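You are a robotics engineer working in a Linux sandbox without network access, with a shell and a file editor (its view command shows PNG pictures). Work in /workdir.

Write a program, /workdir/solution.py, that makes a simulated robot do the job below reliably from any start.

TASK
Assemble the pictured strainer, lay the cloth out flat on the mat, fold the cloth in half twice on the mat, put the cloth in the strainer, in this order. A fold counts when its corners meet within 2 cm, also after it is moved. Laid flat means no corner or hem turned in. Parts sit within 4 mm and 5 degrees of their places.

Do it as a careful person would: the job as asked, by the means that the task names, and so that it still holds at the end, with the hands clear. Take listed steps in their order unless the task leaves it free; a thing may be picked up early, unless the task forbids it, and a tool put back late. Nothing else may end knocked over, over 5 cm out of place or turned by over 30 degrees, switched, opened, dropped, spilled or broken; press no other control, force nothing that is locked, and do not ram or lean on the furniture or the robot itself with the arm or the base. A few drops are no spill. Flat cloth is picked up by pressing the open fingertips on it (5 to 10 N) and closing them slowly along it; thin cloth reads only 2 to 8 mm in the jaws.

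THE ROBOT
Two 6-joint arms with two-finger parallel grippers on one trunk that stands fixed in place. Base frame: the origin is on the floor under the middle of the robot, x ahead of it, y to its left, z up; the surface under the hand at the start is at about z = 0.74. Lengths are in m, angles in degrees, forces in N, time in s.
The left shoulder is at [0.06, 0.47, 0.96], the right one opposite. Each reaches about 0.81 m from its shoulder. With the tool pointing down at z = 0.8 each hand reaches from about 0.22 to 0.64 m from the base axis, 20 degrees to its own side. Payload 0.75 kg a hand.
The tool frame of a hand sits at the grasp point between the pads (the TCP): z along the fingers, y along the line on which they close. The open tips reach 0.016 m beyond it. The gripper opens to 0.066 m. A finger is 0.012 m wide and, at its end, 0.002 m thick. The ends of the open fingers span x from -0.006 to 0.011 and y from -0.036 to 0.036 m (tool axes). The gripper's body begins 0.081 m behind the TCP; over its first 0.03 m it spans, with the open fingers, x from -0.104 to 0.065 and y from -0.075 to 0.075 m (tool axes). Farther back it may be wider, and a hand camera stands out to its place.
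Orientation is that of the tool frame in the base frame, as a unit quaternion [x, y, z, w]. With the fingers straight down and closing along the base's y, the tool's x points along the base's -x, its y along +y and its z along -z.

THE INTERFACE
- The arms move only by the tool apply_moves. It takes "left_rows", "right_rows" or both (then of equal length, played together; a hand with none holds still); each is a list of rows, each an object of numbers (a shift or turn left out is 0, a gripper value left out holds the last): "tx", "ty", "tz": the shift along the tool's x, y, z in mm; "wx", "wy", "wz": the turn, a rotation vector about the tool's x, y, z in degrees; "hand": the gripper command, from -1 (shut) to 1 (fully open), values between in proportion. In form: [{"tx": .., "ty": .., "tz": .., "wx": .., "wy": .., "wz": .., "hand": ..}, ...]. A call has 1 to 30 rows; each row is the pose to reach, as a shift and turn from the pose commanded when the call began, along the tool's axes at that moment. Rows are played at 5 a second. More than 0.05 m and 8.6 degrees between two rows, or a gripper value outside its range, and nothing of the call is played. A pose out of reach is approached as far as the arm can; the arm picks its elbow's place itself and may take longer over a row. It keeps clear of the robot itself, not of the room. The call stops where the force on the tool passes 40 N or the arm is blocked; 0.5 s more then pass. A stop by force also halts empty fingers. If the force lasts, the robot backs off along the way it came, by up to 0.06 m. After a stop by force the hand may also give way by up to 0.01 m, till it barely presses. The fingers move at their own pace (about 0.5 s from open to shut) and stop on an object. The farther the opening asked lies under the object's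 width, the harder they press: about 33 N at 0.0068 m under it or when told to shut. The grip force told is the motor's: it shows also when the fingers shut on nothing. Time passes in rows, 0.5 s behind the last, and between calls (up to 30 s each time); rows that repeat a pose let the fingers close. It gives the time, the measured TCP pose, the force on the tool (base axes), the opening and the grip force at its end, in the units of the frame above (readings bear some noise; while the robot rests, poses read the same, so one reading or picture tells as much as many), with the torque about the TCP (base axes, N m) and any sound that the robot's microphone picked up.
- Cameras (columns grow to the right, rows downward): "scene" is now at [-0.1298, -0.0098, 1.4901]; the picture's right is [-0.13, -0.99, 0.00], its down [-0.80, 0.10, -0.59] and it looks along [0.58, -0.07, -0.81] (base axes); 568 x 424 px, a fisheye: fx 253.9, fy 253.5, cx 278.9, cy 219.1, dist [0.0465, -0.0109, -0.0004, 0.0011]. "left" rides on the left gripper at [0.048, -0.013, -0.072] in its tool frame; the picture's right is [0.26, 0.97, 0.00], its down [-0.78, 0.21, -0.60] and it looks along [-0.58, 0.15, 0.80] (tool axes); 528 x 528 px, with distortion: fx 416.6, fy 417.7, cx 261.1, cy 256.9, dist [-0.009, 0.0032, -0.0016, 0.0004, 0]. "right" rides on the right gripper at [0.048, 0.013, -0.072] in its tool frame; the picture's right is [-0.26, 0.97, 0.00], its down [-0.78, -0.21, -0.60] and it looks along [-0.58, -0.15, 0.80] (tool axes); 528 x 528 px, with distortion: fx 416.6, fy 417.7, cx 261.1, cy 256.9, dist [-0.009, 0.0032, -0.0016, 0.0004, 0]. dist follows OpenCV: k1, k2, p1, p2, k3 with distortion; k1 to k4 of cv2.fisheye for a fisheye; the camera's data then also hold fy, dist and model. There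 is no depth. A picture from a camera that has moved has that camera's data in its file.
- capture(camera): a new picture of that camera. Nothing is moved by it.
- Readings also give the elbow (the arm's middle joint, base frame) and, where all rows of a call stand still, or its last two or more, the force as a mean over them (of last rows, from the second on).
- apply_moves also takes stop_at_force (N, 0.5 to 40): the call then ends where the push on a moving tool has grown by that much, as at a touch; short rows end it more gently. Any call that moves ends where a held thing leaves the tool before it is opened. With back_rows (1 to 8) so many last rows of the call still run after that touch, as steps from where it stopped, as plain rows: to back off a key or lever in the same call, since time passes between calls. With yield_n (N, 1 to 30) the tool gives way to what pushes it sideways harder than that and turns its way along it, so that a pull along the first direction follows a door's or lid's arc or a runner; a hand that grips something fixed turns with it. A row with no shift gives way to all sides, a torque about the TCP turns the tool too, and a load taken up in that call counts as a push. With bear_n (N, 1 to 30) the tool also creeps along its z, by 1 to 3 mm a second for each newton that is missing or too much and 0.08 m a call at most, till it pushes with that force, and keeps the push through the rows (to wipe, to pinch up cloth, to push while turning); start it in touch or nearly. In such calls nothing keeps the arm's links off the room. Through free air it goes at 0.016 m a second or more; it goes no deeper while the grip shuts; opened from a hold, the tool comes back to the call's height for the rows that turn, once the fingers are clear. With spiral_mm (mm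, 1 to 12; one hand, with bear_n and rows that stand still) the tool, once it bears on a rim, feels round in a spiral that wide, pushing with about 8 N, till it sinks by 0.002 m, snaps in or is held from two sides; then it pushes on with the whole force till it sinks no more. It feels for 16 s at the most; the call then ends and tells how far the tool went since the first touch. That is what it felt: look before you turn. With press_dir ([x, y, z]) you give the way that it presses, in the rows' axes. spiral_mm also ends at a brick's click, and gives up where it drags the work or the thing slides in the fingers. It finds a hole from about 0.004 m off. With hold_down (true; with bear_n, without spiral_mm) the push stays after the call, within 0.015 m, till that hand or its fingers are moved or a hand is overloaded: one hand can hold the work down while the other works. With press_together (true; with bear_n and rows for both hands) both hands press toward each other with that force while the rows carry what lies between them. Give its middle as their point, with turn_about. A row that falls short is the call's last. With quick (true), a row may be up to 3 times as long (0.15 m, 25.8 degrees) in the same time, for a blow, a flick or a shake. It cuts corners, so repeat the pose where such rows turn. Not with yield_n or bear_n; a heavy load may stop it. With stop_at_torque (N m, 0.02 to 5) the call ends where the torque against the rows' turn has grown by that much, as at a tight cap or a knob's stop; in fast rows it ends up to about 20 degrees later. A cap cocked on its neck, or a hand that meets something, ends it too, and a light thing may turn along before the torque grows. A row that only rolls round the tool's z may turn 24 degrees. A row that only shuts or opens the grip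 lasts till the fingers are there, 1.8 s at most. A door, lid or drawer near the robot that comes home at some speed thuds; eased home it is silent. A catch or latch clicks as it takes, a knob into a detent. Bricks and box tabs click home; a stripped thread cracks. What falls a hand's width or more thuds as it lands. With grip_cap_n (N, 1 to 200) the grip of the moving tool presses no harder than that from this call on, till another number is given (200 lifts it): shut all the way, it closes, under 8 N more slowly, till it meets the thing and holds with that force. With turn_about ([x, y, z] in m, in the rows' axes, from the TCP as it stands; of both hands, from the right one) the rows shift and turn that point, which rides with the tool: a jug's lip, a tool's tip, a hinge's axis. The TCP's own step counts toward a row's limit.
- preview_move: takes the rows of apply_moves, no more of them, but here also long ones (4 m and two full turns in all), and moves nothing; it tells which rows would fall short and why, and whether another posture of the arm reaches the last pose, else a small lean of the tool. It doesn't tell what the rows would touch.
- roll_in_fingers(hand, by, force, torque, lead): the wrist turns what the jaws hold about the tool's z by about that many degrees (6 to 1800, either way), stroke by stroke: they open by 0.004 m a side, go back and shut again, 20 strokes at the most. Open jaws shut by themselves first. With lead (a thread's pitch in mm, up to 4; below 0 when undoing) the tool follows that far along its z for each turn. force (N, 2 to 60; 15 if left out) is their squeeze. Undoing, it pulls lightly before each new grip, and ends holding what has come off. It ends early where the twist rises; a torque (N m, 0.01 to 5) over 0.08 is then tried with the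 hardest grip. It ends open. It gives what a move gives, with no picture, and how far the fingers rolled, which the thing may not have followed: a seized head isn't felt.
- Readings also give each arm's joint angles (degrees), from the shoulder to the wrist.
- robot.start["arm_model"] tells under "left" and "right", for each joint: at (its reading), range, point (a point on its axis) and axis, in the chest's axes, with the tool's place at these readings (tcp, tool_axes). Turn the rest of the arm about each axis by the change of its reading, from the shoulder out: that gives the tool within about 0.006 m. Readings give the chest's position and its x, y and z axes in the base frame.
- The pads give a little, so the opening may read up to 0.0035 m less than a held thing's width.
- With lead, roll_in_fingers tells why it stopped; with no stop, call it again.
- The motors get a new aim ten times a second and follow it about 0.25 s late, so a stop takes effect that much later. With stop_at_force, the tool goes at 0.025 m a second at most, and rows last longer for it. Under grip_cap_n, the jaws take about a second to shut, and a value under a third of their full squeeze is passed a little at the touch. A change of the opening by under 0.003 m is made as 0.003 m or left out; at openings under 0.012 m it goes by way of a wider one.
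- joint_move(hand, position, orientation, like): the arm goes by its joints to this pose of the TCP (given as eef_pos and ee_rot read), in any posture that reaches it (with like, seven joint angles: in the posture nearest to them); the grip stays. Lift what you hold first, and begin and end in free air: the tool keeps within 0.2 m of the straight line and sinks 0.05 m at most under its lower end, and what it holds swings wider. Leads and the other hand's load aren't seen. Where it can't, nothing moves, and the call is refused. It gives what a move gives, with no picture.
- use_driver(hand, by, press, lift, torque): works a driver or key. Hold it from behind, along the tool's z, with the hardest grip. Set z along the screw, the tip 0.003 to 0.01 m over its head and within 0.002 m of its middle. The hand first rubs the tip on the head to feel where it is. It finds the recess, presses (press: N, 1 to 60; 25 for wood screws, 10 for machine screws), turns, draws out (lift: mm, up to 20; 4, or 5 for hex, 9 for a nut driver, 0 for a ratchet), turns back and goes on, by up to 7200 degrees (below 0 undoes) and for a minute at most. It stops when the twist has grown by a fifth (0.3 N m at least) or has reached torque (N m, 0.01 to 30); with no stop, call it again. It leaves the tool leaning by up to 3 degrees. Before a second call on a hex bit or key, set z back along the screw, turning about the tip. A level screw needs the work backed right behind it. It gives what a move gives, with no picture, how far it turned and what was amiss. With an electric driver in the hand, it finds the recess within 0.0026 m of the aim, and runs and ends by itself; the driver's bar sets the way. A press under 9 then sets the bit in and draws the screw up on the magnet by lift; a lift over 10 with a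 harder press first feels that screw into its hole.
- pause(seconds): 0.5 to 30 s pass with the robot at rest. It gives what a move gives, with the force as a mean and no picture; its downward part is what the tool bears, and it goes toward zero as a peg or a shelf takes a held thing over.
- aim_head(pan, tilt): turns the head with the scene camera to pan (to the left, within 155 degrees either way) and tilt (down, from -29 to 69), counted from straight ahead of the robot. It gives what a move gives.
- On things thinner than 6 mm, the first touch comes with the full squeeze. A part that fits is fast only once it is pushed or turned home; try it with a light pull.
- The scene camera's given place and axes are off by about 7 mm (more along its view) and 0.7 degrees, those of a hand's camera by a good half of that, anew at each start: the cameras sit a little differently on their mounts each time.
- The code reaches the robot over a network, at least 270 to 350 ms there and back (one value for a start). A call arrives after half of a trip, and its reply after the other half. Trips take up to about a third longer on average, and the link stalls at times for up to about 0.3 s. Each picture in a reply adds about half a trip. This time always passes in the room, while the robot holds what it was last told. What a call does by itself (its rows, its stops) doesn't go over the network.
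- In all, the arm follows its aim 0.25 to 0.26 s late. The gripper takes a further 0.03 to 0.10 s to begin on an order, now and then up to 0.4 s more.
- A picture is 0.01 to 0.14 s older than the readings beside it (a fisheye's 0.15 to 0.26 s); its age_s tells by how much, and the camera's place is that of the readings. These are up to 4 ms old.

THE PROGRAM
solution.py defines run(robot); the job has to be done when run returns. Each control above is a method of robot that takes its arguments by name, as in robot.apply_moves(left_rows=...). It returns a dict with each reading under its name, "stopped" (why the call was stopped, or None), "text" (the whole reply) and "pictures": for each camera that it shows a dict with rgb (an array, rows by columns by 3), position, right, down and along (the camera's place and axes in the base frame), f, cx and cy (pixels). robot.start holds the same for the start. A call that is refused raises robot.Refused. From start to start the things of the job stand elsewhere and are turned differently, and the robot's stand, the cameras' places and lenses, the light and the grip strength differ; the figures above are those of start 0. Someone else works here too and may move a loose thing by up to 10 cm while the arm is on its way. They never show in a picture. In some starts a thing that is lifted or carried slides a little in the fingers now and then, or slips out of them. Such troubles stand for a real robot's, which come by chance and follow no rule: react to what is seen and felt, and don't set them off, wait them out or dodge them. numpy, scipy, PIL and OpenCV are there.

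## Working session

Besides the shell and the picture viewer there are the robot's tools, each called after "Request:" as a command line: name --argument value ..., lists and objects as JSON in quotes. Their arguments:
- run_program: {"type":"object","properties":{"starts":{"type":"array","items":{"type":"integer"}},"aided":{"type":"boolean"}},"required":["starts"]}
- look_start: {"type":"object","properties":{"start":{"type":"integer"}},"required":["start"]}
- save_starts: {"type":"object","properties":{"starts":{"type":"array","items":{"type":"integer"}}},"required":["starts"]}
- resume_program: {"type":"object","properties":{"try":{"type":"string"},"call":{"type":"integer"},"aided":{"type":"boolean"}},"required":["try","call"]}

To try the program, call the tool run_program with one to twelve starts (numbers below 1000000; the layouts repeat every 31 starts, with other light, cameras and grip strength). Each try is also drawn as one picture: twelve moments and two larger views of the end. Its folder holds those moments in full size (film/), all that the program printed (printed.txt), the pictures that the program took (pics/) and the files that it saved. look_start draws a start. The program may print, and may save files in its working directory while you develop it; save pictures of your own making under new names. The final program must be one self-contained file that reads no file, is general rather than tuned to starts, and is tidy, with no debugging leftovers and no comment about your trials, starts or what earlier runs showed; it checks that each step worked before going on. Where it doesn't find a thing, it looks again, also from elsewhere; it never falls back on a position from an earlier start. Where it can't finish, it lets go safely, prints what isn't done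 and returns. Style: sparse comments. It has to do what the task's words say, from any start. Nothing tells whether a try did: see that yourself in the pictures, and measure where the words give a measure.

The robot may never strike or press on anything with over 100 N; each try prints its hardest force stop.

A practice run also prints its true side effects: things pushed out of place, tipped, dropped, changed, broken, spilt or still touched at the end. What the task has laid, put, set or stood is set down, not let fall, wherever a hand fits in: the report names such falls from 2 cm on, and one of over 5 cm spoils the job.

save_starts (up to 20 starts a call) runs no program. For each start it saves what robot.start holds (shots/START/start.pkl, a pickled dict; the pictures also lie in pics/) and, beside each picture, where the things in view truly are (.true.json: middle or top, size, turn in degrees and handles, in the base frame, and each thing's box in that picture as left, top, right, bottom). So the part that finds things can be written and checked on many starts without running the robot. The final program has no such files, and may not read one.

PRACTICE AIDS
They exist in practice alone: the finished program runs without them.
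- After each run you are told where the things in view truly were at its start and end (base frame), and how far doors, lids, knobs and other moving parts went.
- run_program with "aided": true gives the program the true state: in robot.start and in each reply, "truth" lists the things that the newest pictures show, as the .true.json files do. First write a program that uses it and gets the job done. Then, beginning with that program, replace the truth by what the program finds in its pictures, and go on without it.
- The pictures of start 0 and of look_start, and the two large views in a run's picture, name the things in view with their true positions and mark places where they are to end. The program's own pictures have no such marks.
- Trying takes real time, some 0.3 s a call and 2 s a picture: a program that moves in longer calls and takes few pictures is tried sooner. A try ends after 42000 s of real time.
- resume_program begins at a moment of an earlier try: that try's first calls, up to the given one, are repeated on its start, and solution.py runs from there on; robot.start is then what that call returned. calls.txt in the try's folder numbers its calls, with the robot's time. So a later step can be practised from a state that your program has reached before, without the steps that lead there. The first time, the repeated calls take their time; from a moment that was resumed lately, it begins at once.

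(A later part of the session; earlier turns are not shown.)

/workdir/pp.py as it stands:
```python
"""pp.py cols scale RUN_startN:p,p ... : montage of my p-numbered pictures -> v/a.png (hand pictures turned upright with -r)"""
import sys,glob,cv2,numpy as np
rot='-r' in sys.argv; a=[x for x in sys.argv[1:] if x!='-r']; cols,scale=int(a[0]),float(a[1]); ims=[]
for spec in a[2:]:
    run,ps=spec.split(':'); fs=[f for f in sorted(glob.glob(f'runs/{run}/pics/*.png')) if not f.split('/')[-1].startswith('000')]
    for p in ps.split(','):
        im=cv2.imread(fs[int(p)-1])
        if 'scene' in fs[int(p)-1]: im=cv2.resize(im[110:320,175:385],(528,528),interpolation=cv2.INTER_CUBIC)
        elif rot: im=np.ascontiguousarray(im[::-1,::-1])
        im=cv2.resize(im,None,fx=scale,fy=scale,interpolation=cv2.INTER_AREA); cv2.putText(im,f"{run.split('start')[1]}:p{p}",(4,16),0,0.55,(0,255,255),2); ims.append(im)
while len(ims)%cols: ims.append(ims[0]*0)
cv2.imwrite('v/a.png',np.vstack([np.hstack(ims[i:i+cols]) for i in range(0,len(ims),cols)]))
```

```bash
cd /workdir && cat exp/e11.py && cat exp/edge.py
```

```text
def clear_sieve(rig, mat):
    work = Assembly(rig, mat)
    for _ in range(2):
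        t = truth('strain sieve')[0]
        sieve = pose(at(apply(mat, np.array(t['top']) - truth('mat')[0]['top']), TABLE), spin(wrap(t['yaw'], 90)))
        held = work.take_sieve(rig.left, sieve, 180)
        if held is not None:
            place = pose([0.37, 0.545, TABLE], sieve[:3, :3])
            rig.move(rig.left, *(T @ inverse(held) for T in (shifted(sieve, UP * 0.01), shifted(place, UP * 0.01), place)), step=0.03)
            work.let_go(rig.left, 0.026)
            return
        rig.look(rig.left)


def cloth_trials(robot, rig, mat, sieve, s, limit):
    work = Laundry(rig, mat, sieve)
    sight = None
    DBG.update(limit=limit, hems=s)

    def attempt(step, *a):
        if DBG['t'] > limit + 300:
            raise Overtime
        try:
            done = step(sight, *a)
        except Failed as e:
            dbg('TROUBLE', e); done = False
        if rig.holding:
            work.put_down()
        return done

    def report(tag, done, radius):
        sight = work.find(work.folded, radius if done else 0.19)
        q, sides, stray = sight.rectangle()
        dbg_cloth(tag, work, DBG['pairs'] or []); dbg('shape', done, sight.area, np.round(sides * 1000), stray)
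        return sight

    for t in range(6):
        k = s + 5 * t
        VARIANT.update(variant(k))
        dbg('VARIANT', s, t, VARIANT)
        sight = work.spread(sight)
        dbg_cloth('FLAT', work)
        for n in range(4):
            quad = sight.quad()
            lengths = norm(quad[:2] - quad[2:])
            if n and abs(lengths[0] - lengths[1]) < 0.006:
                break
            for corners in np.argsort(-lengths)[1 if n else 0:]:
                attempt(work.square_up, corners)
            sight = work.find(sight.middle)
            dbg_cloth('SQUARED', work); work.lies_flat(sight)
        done = attempt(work.fold_once)
        sight = report('FOLD1', done, 0.17)
        if done and sight.area < 0.62:
            done = attempt(work.fold_again)
            sight = report('FOLD2', done, 0.14)
            if done and sight.area < 0.36:
                for n in range(4):
                    c, quad = true_corners(mat), sight.quad()
                    if norm(c[:, None] - c[None]).max() > 0.045 or not done:
                        break
                    corner = np.argmin(norm(quad - c.mean(0)))
                    work.folded = at([0.41, mat[1, 3] - 0.03], MAT_TOP)
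                    DBG['zed'][2] = rig.right
                    for style in ('across', 'pleat')[::-1 if n % 2 else 1]:
                        VARIANT.update(stow=style, way=-135 if n % 2 else -45, inset=(0.025, 0.02)[(k + n // 2) % 2])
                        t0 = DBG['t']
                        done = attempt(work.stow, work.folded, corner)
                        if DBG['t'] > t0:
                            break
                    sight = report('MOVED', done, 0.14)


def variant(k):
    return dict(turn=k % 2, fold=('roll', 'zed')[k // 2 % 2])


def run(robot):
    rig, mat, sieve = restore(robot)
    try:
        rig.take(robot.aim_head(pan=0, tilt=45))
        rig.park()
        clear_sieve(rig, mat)
        cloth_trials(robot, rig, mat, sieve, which(robot), LIMIT)
    except Overtime:
        dbg('OVERTIME')
    except Exception as e:
        dbg('FAILED', e, traceback.format_exc()); print('FAILED', e)


LIMIT = 400


def zlog(work, tag):
    """Held pair, free pair (top minus bottom), held minus free, and the corner hand from both."""
    if not truth('cloth'):
        return
    c = true_corners(work.mat); DBG['corners'] = c
    (hb, ht), (fb, ft), arm = DBG['zed']
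    i = lambda v: mm(v).round().astype(int).tolist()
    held, free = (c[hb] + c[ht]) / 2, (c[fb] + c[ft]) / 2
    dbg('Z', tag, 'held', i(c[ht] - c[hb]), 'free', i(c[ft] - c[fb]), 'h-f', i(held - free), 'h-tip', i(held - tips(arm.tool())),
        'f', i(free - [0, 0, MAT_TOP]), 'z', i(c[[fb, ft, ht, hb], 2][:3] - MAT_TOP) + i(c[[hb], 2] - MAT_TOP), 'most', int(1000 * norm(c[:, None] - c[None]).max()), dbg_widths(work))


def fold_once(self, sight):
    rig, V = self.rig, VARIANT
    quad = sight.rectangle()[0]
    ends = (quad[0] + quad[3]) / 2, (quad[1] + quad[2]) / 2
    along = unit(ends[0] - ends[1])
    pinches = {arm: Pinch(end - along * arm.side * 0.025, heading(along) + 90, 0.04) for arm, end in zip(rig.arms, ends)}
    half = norm(ends[0] - ends[1]) / 2 - 0.025
    crease = max(-0.07, self.middle[1] - 0.075)
    self.folded = at([self.edge - V['overhang'] + SIDE / 2, crease + SIDE / 4], MAT_TOP)
    first, last = min(crease + 0.12, 0.07), crease + PLEAT
    x = 0.025 - V['overhang']
    marks = [(90, 0.062, 0, 0.16), (90, -0.038, 0, 0.145), (90, -0.038, 0, 0.085)] + [
        [(75, -0.011, 0, 0.085), (55, 0.009, 0.15, 0.07), (35, 0.014, 0.4, 0.05), (15, x + 0.007, 0.7, 0.03), (0, x, 0.9, 0.02), (0, x, 1, 0.013)],
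        [(90, 0.054, 0, 0.085), (75, 0.094, 0, 0.05), (50, 0.094, 0.2, 0.03), (25, 0.054, 0.55, 0.022), (5, x + 0.007, 0.9, 0.018), (0, x, 1, 0.013)]][V['turn']]
    path = [np.array([self.edge + x, first + (last - first) * share, TABLE + z]) + toward(way) * half for way, x, share, z in marks]
    swings = wrap(90 - heading(along)) + np.array(marks)[:, 0] - 90
    return self.fold(self.hang_job(pinches, path, toward(-90), swings), 'sweep')


ATTITUDES = np.array(list(itertools.product(range(10, 61, 5), range(-20, 41, 5), range(-30, 31, 10))), float)


def sideways(arm, point, roll, lean, pitch, skew=0):
    """The pose of a hand that reaches in from its side, with the fingers above each other, rolled over away from the robot."""
    R = spin(-arm.side * skew) @ tool_down(0, lean, -90 * arm.side) @ turn(-UP * arm.side * np.radians(roll)) @ turn([0, np.radians(pitch), 0])
    return pose(point - R[:, 2] * TIP, R)


def side_route(self, arm, points, rolls, leans, pitch, joints):
    poses, before = [], np.array([leans[0], pitch, 0])
    for point, roll, lean in zip(points, rolls, leans):
        costs = np.abs(ATTITUDES - [lean, pitch, 0]).sum(1) + ((ATTITUDES - before) ** 2).sum(1) / 25
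        for before in ATTITUDES[np.argsort(costs)[:500]]:
            T = sideways(arm, point, roll, *before)
            q = arm.reach(T, margin=2) if self.crowding(T) < 0.7 else None
            if q is not None and q[4] > 0.3 and np.abs(q - joints).max() < 1.3:
                break
        else:
            dbg('no side pose', arm.name, point, roll)
            raise Failed('the hands do not reach across the cloth')
        dbg('side', arm.name, point, int(roll), before, np.degrees(q).round()) if os.environ.get('LEGS') else None
        poses, joints = poses + [T], q
    return poses


def clamp_job(self, arm, rim):
    """Poses and openings that bring the lower finger down beside the table, under the cloth's rim (a y) and up to the other finger."""
    V = VARIANT
    bite, depth, lean = V['bite'], V['depth'], V['lean']
    marks = (-0.02, 0.15, 0.066), (-0.02, 0.02, 0.066), (-0.012, -depth, 0.066), (0.85 * bite, -depth, 0.066), (0.78 * bite, -0.75 * depth, 0.058), \
        (0.72 * bite, -0.5 * depth, 0.046), (0.8 * bite, -0.25 * depth, 0.032), (0.92 * bite, 0, 0.016), (bite, 0.005, 0.0)
    for pitch in range(10, 36, 5):
        poses = []
        for inward, z, opening in marks:
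            x = self.edge - 0.01 + (min(z, 0) if poses[2:] else -depth) * np.tan(np.radians(pitch)) / np.cos(np.radians(lean))
            lower = np.array([x, rim - arm.side * inward, TABLE + z])
            poses.append(sideways(arm, lower + opening / 2 * np.array([0, -arm.side * np.cos(np.radians(lean)), np.sin(np.radians(lean))]), 0, lean, pitch))
        if all(arm.reach(T, margin=2) is not None for T in poses):
            dbg('clamp', arm.name, pitch, tips(poses[-1]), 'low', round(min(apply(T, HAND_CORNERS[16:])[:, 2].min() for T in poses) - TABLE, 4))
            return poses, [mark[2] for mark in marks], pitch
    raise Failed('the hands do not reach the table\'s edge')


def clamp(self, arm, poses, openings):
    rig = self.rig
    rig.follow({arm: poses[1:3]}, 0.015)
    rig.settle([arm], 0.002, 1, 2)
    rig.follow({arm: poses[3:4]}, 0.008)
    rig.settle([arm], 0.002, 1, 2)
    dbg('under', arm.name, mm(difference(arm.tool(), poses[3])), last_force(arm)); zlog(self, 'under'); rig.look(arm)
    paths = rig.lines({arm: poses[4:]}, 0.05)
    rig.play(paths, {arm: openings[4:]})
    rig.holding.append(arm)
    rig.settle([arm], 0.002, 1, 1)
    dbg('clamped', arm.name, mm(difference(arm.tool(), poses[-1])), last_force(arm)); zlog(self, 'clamped'); rig.look(arm)
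    return self.has_cloth()


def fold_again(self, sight):
    rig, V = self.rig, VARIANT
    quad = sight.quad()
    hem, crease, far_crease, far_hem = quad
    sides = {rig.left: (hem, far_hem), rig.right: (crease, far_crease)}
    if truth('cloth'):
        c = true_corners(self.mat)
        DBG['zed'] = [sorted(dbg_ids(self, p, 2), key=lambda i: c[i, 2]) for p in (hem, far_hem)] + [rig.left]
        DBG['pairs'] = []
        dbg('seen off', mm(c[DBG['zed'][0]] - hem).round().tolist(), mm(c[DBG['zed'][1]] - far_hem).round().tolist(), 'quad', mm(quad)[:, :2].round().tolist())
    zlog(self, 'before')
    if not self.edge - 0.05 < hem[0] < self.edge - 0.008:
        raise Failed('the strip does not overhang')
    jobs, routes, ends = {}, {}, {}
    for arm, (near, far) in sides.items():
        along = unit(far - near)
        jobs[arm] = poses, _, pitch = self.clamp_job(arm, (near + along * (self.edge - near[0]))[1])
        first = tips(poses[-1])
        last = at(first + along * (2 * (far - first) @ along - V['length'] + V['bias']), MAT_TOP + V['high'])
        if V['fold'] == 'roll':
            s = np.array([0.08, 0.18, 0.3, 0.42, 0.54, 0.66, 0.78, 0.9, 1])
            points = first + (last - first) * s[:, None] + np.sin(np.pi * s)[:, None] * [0, -arm.side * 0.006, V['apex']]
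            rolls, leans = 180 * (s + 0.08 * np.sin(2 * np.pi * s)), V['lean'] + 5 * s + 0 * np.sin(np.pi * s)
        else:
            x = self.middle[0] - MAT_HALF + 0.02
            marks = [(0.24, 0.05, 15), (0.25, 0.12, 35), (0.24, 0.22, 45), (0.185, 0.30, 45), (0.185, 0.215, 45), (0.29, 0.205, 45), (0.4, 0.15, 45), (x + 0.215, 0.095, 45),
                     (x + 0.14, 0.105, 40), (x + 0.08, 0.07, 25), (x + 0.035, 0.04, 10), (x + first[0] - far[0] + V['length'] + V['bias'], 0.004 + V['high'], 0)]
            points = np.array([(a, first[1] - arm.side * roll / 15000, TABLE + z) for a, z, roll in marks])
            rolls, leans = np.array(marks)[:, 2], np.full(len(marks), 45)
        off = toward(90 if arm is rig.left else 0 if V['fold'] == 'roll' else 180)
        away = points[-1] + [off * (V['bite'] + y) + UP * z for y, z in ((-0.004, -0.003), (0.006, -0.002), (0.008, 0.03), (0.01, 0.07), (0.01, 0.11))]
        rolls, leans = np.r_[rolls, rolls[-1] * np.array([1, 1, 0.9, 0.8, 0.7])], np.r_[leans, 45, 45, 45, 40, 35]
        routes[arm] = self.side_route(arm, np.r_[points, away], rolls, leans, pitch, arm.reach(poses[-1], margin=0))
    rig.go({arm: shifted(job[0][0], [0, arm.side * 0.015, 0]) for arm, job in jobs.items()})
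    if not all(self.clamp(arm, *jobs[arm][:2]) for arm in rig.arms[::-1]):
        return False
    rig.look()
    cuts = (0, 2, 4, 7, 9) if V['fold'] == 'roll' else (0, 4, 8, 10, 12)
    for a, b in zip(cuts, cuts[1:]):
        rig.follow(part(routes, a, b), 0.014 if V['fold'] == 'roll' else 0.018)
        zlog(self, f'leg{b}'); rig.look() if b < cuts[-1] else None; rig.look(rig.left) if b in (4, 7, 10) else None
        if not self.has_cloth():
            return False
    rig.settle(rig.arms, 0.002, 1, 2)
    zlog(self, 'laid'); rig.look(rig.left)
    rig.holding = []
    paths = rig.lines(part(routes, -5, -4), 0.004)
    rig.play(paths, {arm: np.linspace(0, 0.022, len(path) + 1)[1:] for arm, path in paths.items()})
    zlog(self, 'opened')
    rig.follow(part(routes, -4), 0.014)
    zlog(self, 'released')
    return True


def stow(self, sight, place, corner):
    rig, V = self.rig, VARIANT
    quad, way = sight.quad(), toward(V['way'])
    outward = unit(quad[corner] - quad.mean(0))
    tip = quad.mean(0) + outward * ((sight.outline - quad.mean(0)) @ outward).max()
    style = V['stow']
    if style == 'pleat':
        pinch, inset, options = Pinch(tip - outward * 0.052, heading(outward), 0.066, press=10), 0.085, dict(opening=0.06)
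    else:
        inset = V['inset']
        pinch, options = Pinch(tip - outward * inset, heading(outward) + 90, 0.066, press=8), dict(opening=0.05)
    first, *path = landing(place + way * (0.095 - inset) + UP * 0.011, way, 0.19 - inset)
    dbg('stow', place, style, inset)
    cost, pinches, poses, routes, turns, way = self.hang_job({rig.right: pinch}, [first + UP * 0.025] + path, way, wrap(heading(way) - heading(outward)))
    if cost == np.inf:
        raise Failed('no plan')
    zlog(self, 'S before')
    if not self.pinch(pinches, poses, least=0.002, tries=2):
        return False
    zlog(self, 'S gathered'); rig.look(rig.right)
    if not (self.carry(part(routes, 0, 2), step=0.018) and self.carry(part(routes, 2, 5), part(turns, 2, 5), step=0.018)):
        return False
    rig.rest(0.5)
    zlog(self, 'S hung'); rig.look()
    if not self.carry(part(routes, 5), step=0.018):
        return False
    zlog(self, 'S laid')
    self.release(**options)
    zlog(self, 'S released')
    return True


for f in (fold_once, fold_again, side_route, clamp_job, clamp, stow):
    setattr(Laundry, f.__name__, f)
VARIANT.update(overhang=0.025, turn=0, bite=0.018, depth=0.03, lean=40, length=0.272, bias=0.0, high=0.022, apex=0.098, fold='roll', stow='across', inset=0.025)
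```

```bash
cd /workdir && for s in runs/030_start*; do echo == $s; grep -n "shape\|done\|FOLD" $s/dbg.txt | tail -4 | cut -c1-220; done
```

```text
== runs/030_start0
== runs/030_start1
101:[162 384s p22] FOLD1 open 0.5 gaps [([-6, -1, -14], -11), ([-5, -1, -3], 10)] most 277 [[499, 35, 13], [494, 34, 10], [223, 58, -11], [229, 59, 3]]
102:[162 384s p22] shape True 0.6371 [228. 305. 233. 318.] 0.1024
== runs/030_start2
== runs/030_start3
73:[134 321s p20] FOLD1 open 0.49 gaps [([-6, -1, -2], 7), ([5, 1, -11], -19)] most 274 [[237, 116, -19], [232, 115, -8], [505, 95, 9], [499, 94, 7]]
74:[134 321s p20] shape True 0.6579 [364. 302. 407. 296.] 0.165
== runs/030_start4
99:[185 406s p22] FOLD1 open 0.51 gaps [([-9, -2, -5], -13), ([-4, 1, -2], 1)] most 277 [[492, 49, 3], [224, 59, -8], [215, 57, -13], [488, 50, 1]]
100:[185 406s p22] shape True 1.2356 [355. 412. 384. 528.] 0.1545
== runs/030_start5
92:[155 354s p19] FOLD1 open 0.5 gaps [([1, -2, -2], -2), ([16, -4, -17], 3)] most 277 [[505, 102, 3], [489, 107, 20], [228, 124, 0], [229, 122, -2]]
93:[155 354s p19] shape True 0.7054 [ 958.  469.  292. 1351.] 0.8784
== runs/030_start6
116:[204 469s p28] FOLD1 open 0.49 gaps [([-11, -4, -15], -16), ([-15, 5, 0], 1)] most 283 [[228, 106, -16], [494, 84, 1], [509, 80, 1], [239, 110, -1]]
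117:[204 469s p28] shape True 0.6563 [362. 249. 347. 326.] 0.2042
== runs/030_start7
102:[165 354s p26] FOLD1 open 0.5 gaps [([1, -2, -1], 4), ([-1, -1, -1], -3)] most 275 [[230, 118, -3], [231, 119, -2], [504, 99, 5], [505, 97, 4]]
103:[165 354s p26] shape True 0.8773 [194. 566. 530. 357.] 0.3883
== runs/030_start8
76:[139 320s p20] FOLD1 open 0.5 gaps [([1, -1, -1], -9), ([-1, -7, -4], 5)] most 274 [[489, 95, 5], [217, 114, -9], [216, 115, -8], [490, 102, 9]]
77:[139 320s p20] shape True 0.6897 [ 274.  283. 1957. 1699.] 1.5129
== runs/030_start9
98:[172 356s p28] FOLD1 open 0.5 gaps [([-3, 2, -11], -8), ([-10, -7, -7], 9)] most 279 [[504, 48, 16], [229, 53, 3], [226, 55, -8], [494, 41, 9]]
99:[172 356s p28] shape True 0.6804 [399. 265. 401. 292.] 0.2149
```

```bash
cd /workdir && cat src/60_cloth_vision.py
```

```text
# ---------------------------------------------------------------- seeing the cloth

SIDE = 0.27
STRIPE = 0.035
Corner = collections.namedtuple('Corner', 'place inward angle doubt index')


def stripes(view):
    return ramp(view.red, 0.2, 0.5) * ramp(view.blue, -0.36, -0.26) * ~view.dark


def linen(view):
    """How much each pixel looks like the cloth. Paper is told from it by being a little bluer."""
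    pale = ramp(view.blue, -0.34, -0.25) * ramp(view.red, -0.07, -0.01) * ramp(view.blue, 0.03, -0.02) * ~view.dark
    plain = (pale > 0.9) & (view.red < 0.1)
    striped = plain & (blur(stripes(view), 3) > 0.02)
    if striped.sum() < 30:
        return pale
    paper = plain & (blur((view.blue - np.median(view.blue[striped]) - 0.036) * plain, 2.5) > 0)
    paper = cv2.morphologyEx(np.uint8(paper), cv2.MORPH_OPEN, disc(2))
    count, labels, stats, _ = cv2.connectedComponentsWithStats(paper)
    sheets = np.isin(labels, np.flatnonzero(stats[:, cv2.CC_STAT_AREA] > 500)) & (paper > 0)
    return pale * (1 - cv2.dilate(np.uint8(sheets), disc(3)))


def cloth_places(view):
    """Where the scene camera shows bright, faintly striped patches on the table, the likeliest first."""
    plan = Plan([0.51, 0, TABLE + 0.015], 0.28, 0.67, 0.003)
    pale, red, light, seen = plan.map(view, linen(view), view.red, view.light)
    patch = cv2.morphologyEx(np.uint8((pale > 0.5) & (light > np.median(light[seen]) + 0.1)), cv2.MORPH_OPEN, disc(3))
    count, labels, _, middles = cv2.connectedComponentsWithStats(patch)
    lines = ramp(red - cv2.morphologyEx(red, cv2.MORPH_OPEN, disc(3)), 0.03, 0.1) * cv2.erode(patch, disc(2))
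    weights = np.bincount(labels.ravel(), lines.ravel(), count)
    return [plan.place(middles[i, ::-1]) for i in np.argsort(-weights)[:2] if weights[i] > 3]


def line_through(points):
    """A point on the line that fits the points, and its direction."""
    line = cv2.fitLine(np.float32(points[:, :2] * 1000), cv2.DIST_HUBER, 2, 0.01, 0.001).ravel().astype(float)
    return at(line[2:] / 1000, points[0, 2]), at(line[:2], 0)


def crossing(a, b):
    return a[0] + a[1] * np.linalg.lstsq(np.c_[a[1], -b[1]], b[0] - a[0], rcond=None)[0][0]


class Sight:
    """The cloth's footprint as the views show it."""

    def __init__(self, views, centre, half=0.3, step=0.001):
        self.views = views
        for view in views:
            hands = cv2.morphologyEx(np.uint8(view.dark), cv2.MORPH_OPEN, disc(6))
            view.hidden = view.hidden | (cv2.dilate(hands, disc(8)) > 0)
        self.plan = plan = Plan(centre + UP * 0.001, half, half, step)
        mask = (blur(hull(plan, views, linen), 1) > 0.5).astype(np.uint8)
        mask = cv2.morphologyEx(cv2.morphologyEx(mask, cv2.MORPH_OPEN, disc(0.002 / step)), cv2.MORPH_CLOSE, disc(0.003 / step))
        self.maps = [plan.map(view, stripes(view), view.light) for view in views]
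        self.red, seen = np.max([(red * seen, seen) for red, _, seen in self.maps], 0)
        count, labels = cv2.connectedComponents(mask)
        weights = np.bincount(labels.ravel(), self.red.ravel() * mask.ravel(), count)
        mask = np.uint8((labels == np.argmax(weights)) & (mask > 0))
        contours = cv2.findContours(mask, cv2.RETR_EXTERNAL, cv2.CHAIN_APPROX_NONE)[0]
        self.mask = cv2.drawContours(mask, contours, -1, 1, -1) > 0
        self.outline = plan.place(contours[0][:, 0, ::-1]) if contours else np.zeros((0, 3))
        self.points = plan.points[self.mask]
        self.area = self.mask.sum() * (step / SIDE) ** 2
        self.found = self.area > 0.06 and weights.max() * step ** 2 > 5e-5
        self.middle = (self.points.min(0) + self.points.max(0)) / 2 if self.found else centre
        self.seen = cv2.erode(np.uint8(seen), disc(3), borderValue=0)
        self.whole = self.found and plan.read(self.seen, self.outline).mean() > 0.995
        dbg_sight(self)  # DBG

    def inward(self, p, radius=0.03):
        near = self.points[norm(self.points[:, :2] - p[:2]) < radius]
        return unit(at(near.mean(0) - p, 0))

    def gap(self, p):
        return norm(self.outline[:, :2] - p[:2]).min()

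    def walk(self, start, steps):
        return self.outline[(start + np.asarray(steps)) % len(self.outline)]

    def shading(self, p):
        """How unevenly the cloth round p is lit: little where it lies flat."""
        near = (norm(self.plan.points[..., :2] - p[:2]) < 0.022) & (cv2.erode(np.uint8(self.mask), disc(1)) > 0)
        samples = [light[near & seen & (red < 0.05)] for red, light, seen in self.maps]
        return np.mean([sample.std() for sample in samples if len(sample) > 40] or [0.1])

    def unlike_corner(self, place, inward):
        """How poorly the stripes near place match those of the cloth's corners, which have one beside either hem."""
        along = np.arange(0.006, 0.034, 0.002)[:, None]
        misfits = []
        for u, v in itertools.permutations([spin(45) @ inward, spin(-45) @ inward]):
            stripe = max(self.plan.read(self.red, place + u * along + v * (gap + slope * (along - 0.006))).mean()
                         - abs(gap - STRIPE) / 0.04 - 0.7 * abs(slope)
                         for gap in STRIPE + np.linspace(-0.01, 0.01, 11) for slope in np.linspace(-0.3, 0.3, 7))
            margin = self.plan.read(self.red, place + u * along + v * np.arange(0.003, 0.022, 0.002)[:, None, None]).mean()
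            misfits.append(1.8 * (1 - max(stripe, 0)) + 15 * min(margin, 0.1))
        return min(misfits)

    def corners(self):
        """The convex corners of the outline, those most like a corner of flat cloth first."""
        out, reach = self.outline, 22
        back, ahead = unit(np.roll(out, reach, 0) - out), unit(np.roll(out, -reach, 0) - out)
        sharpness = np.where(self.plan.read(self.mask, out + unit(back + ahead) * 0.006) > 0.5, (back * ahead).sum(1), -1)
        found = []
        for i in np.flatnonzero((sharpness >= maximum_filter1d(sharpness, 2 * reach, mode='wrap')) & (sharpness > -0.7)):
            legs = [self.walk(i, way * np.arange(6, 34)) for way in (1, -1)]
            lines = [line_through(leg) for leg in legs]
            ways = [way * np.sign(way @ (leg[-1] - leg[0])) for (_, way), leg in zip(lines, legs)]
            angle, place = np.degrees(np.arccos(np.clip(ways[0] @ ways[1], -1, 1))), crossing(*lines)
            blunt, inward = min(self.gap(place), 0.015), unit(ways[0] + ways[1])
            place = place if blunt < 0.005 else out[i]
            doubt = (max(angle - 90, 0) / 29 + blunt / 0.03 + min(self.shading(out[i]), 0.1) / 0.042 + self.unlike_corner(place, inward)
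                     + 3 * (self.plan.read(self.seen, place[None])[0] < 0.5))
            found.append(Corner(place, inward, angle, doubt, i))
        return sorted(found, key=lambda corner: corner.doubt)

    def legs(self, corner):
        """The points up to which the outline runs straight from the corner, both ways."""
        for way in (1, -1):
            walk = self.walk(corner.index, way * np.arange(130))
            bows = [np.abs(np.cross(walk[:n] - corner.place, unit(walk[n] - corner.place))[:, 2]).max() for n in range(20, 130)]
            yield walk[19 + np.argmax(np.r_[bows, 1] > 0.005)]

    def off_hem(self, a, b):
        """How far the outline between two corners is from being a straight edge as long as the cloth's side."""
        count = wrap(b.index - a.index, len(self.outline))
        edge = self.walk(a.index, np.arange(abs(count) + 1, dtype=int) * int(np.sign(count)))
        bow = np.abs(np.cross(edge - a.place, unit(b.place - a.place))[:, 2]).max()
        return abs(norm(b.place - a.place) - SIDE) + bow

    def pairs(self):
        """Pairs of corners that may be neighbouring corners of the cloth, with their doubts, the likeliest first."""
        found = [(a.doubt + b.doubt + min(self.off_hem(a, b) / 0.02, 2), a, b) for a, b in itertools.combinations(self.corners, 2)
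                 if 0.14 < norm(a.place - b.place) < SIDE + 0.025]
        return sorted(found, key=lambda pair: pair[0])

    def quad(self):
        """The crossings of four straight lines along the outline: near left, near right, far right and far left."""
        box = np.array([at(p, self.plan.z) for p in cv2.boxPoints(cv2.minAreaRect(np.float32(self.outline[:, :2])))])
        for band in (0.03, 0.012, 0.008):
            lines = []
            for a, b in zip(box, np.roll(box, -1, 0)):
                along, across = ((self.outline - a) @ np.c_[unit(b - a), np.cross(unit(b - a), UP)]).T
                near = self.outline[(np.abs(across) < band) & (np.abs(along - norm(b - a) / 2) < 0.42 * norm(b - a))]
                lines.append(line_through(np.r_[near, [a, b]]))
            box = np.array([crossing(lines[i - 1], lines[i]) for i in range(4)])
        slant = wrap(heading(box[0] + box[1] - box[2] - box[3]), 90)
        return np.array(sorted(box, key=lambda p: (heading(p - box.mean(0)) - slant - 90) % 360))

    def rectangle(self):
        """The quad's corners as the outline has them, its side lengths, and how far the outline strays from it."""
        quad = self.quad()
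        ends = list(zip(quad, np.roll(quad, -1, 0)))
        marks = np.concatenate([np.linspace(a, b, 60) for a, b in ends])
        distances = norm(marks[:, None, :2] - self.outline[None, :, :2])
        stray = max(distances.min(0).max(), distances.min(1).max())
        places = [corner.place for corner in self.corners]
        corners = np.array([min(places + [p], key=lambda q: norm(q - p) or 0.012) for p in quad])
        return corners, np.array([norm(b - a) for a, b in ends]), stray
```

```bash
cd /workdir && python3 pp.py 2 1.3 030_start7:26 030_start4:22 030_start3:20 030_start8:20 && ls v/
```

```text
a.png
b.png
scenes0.png
scenes1.png
```

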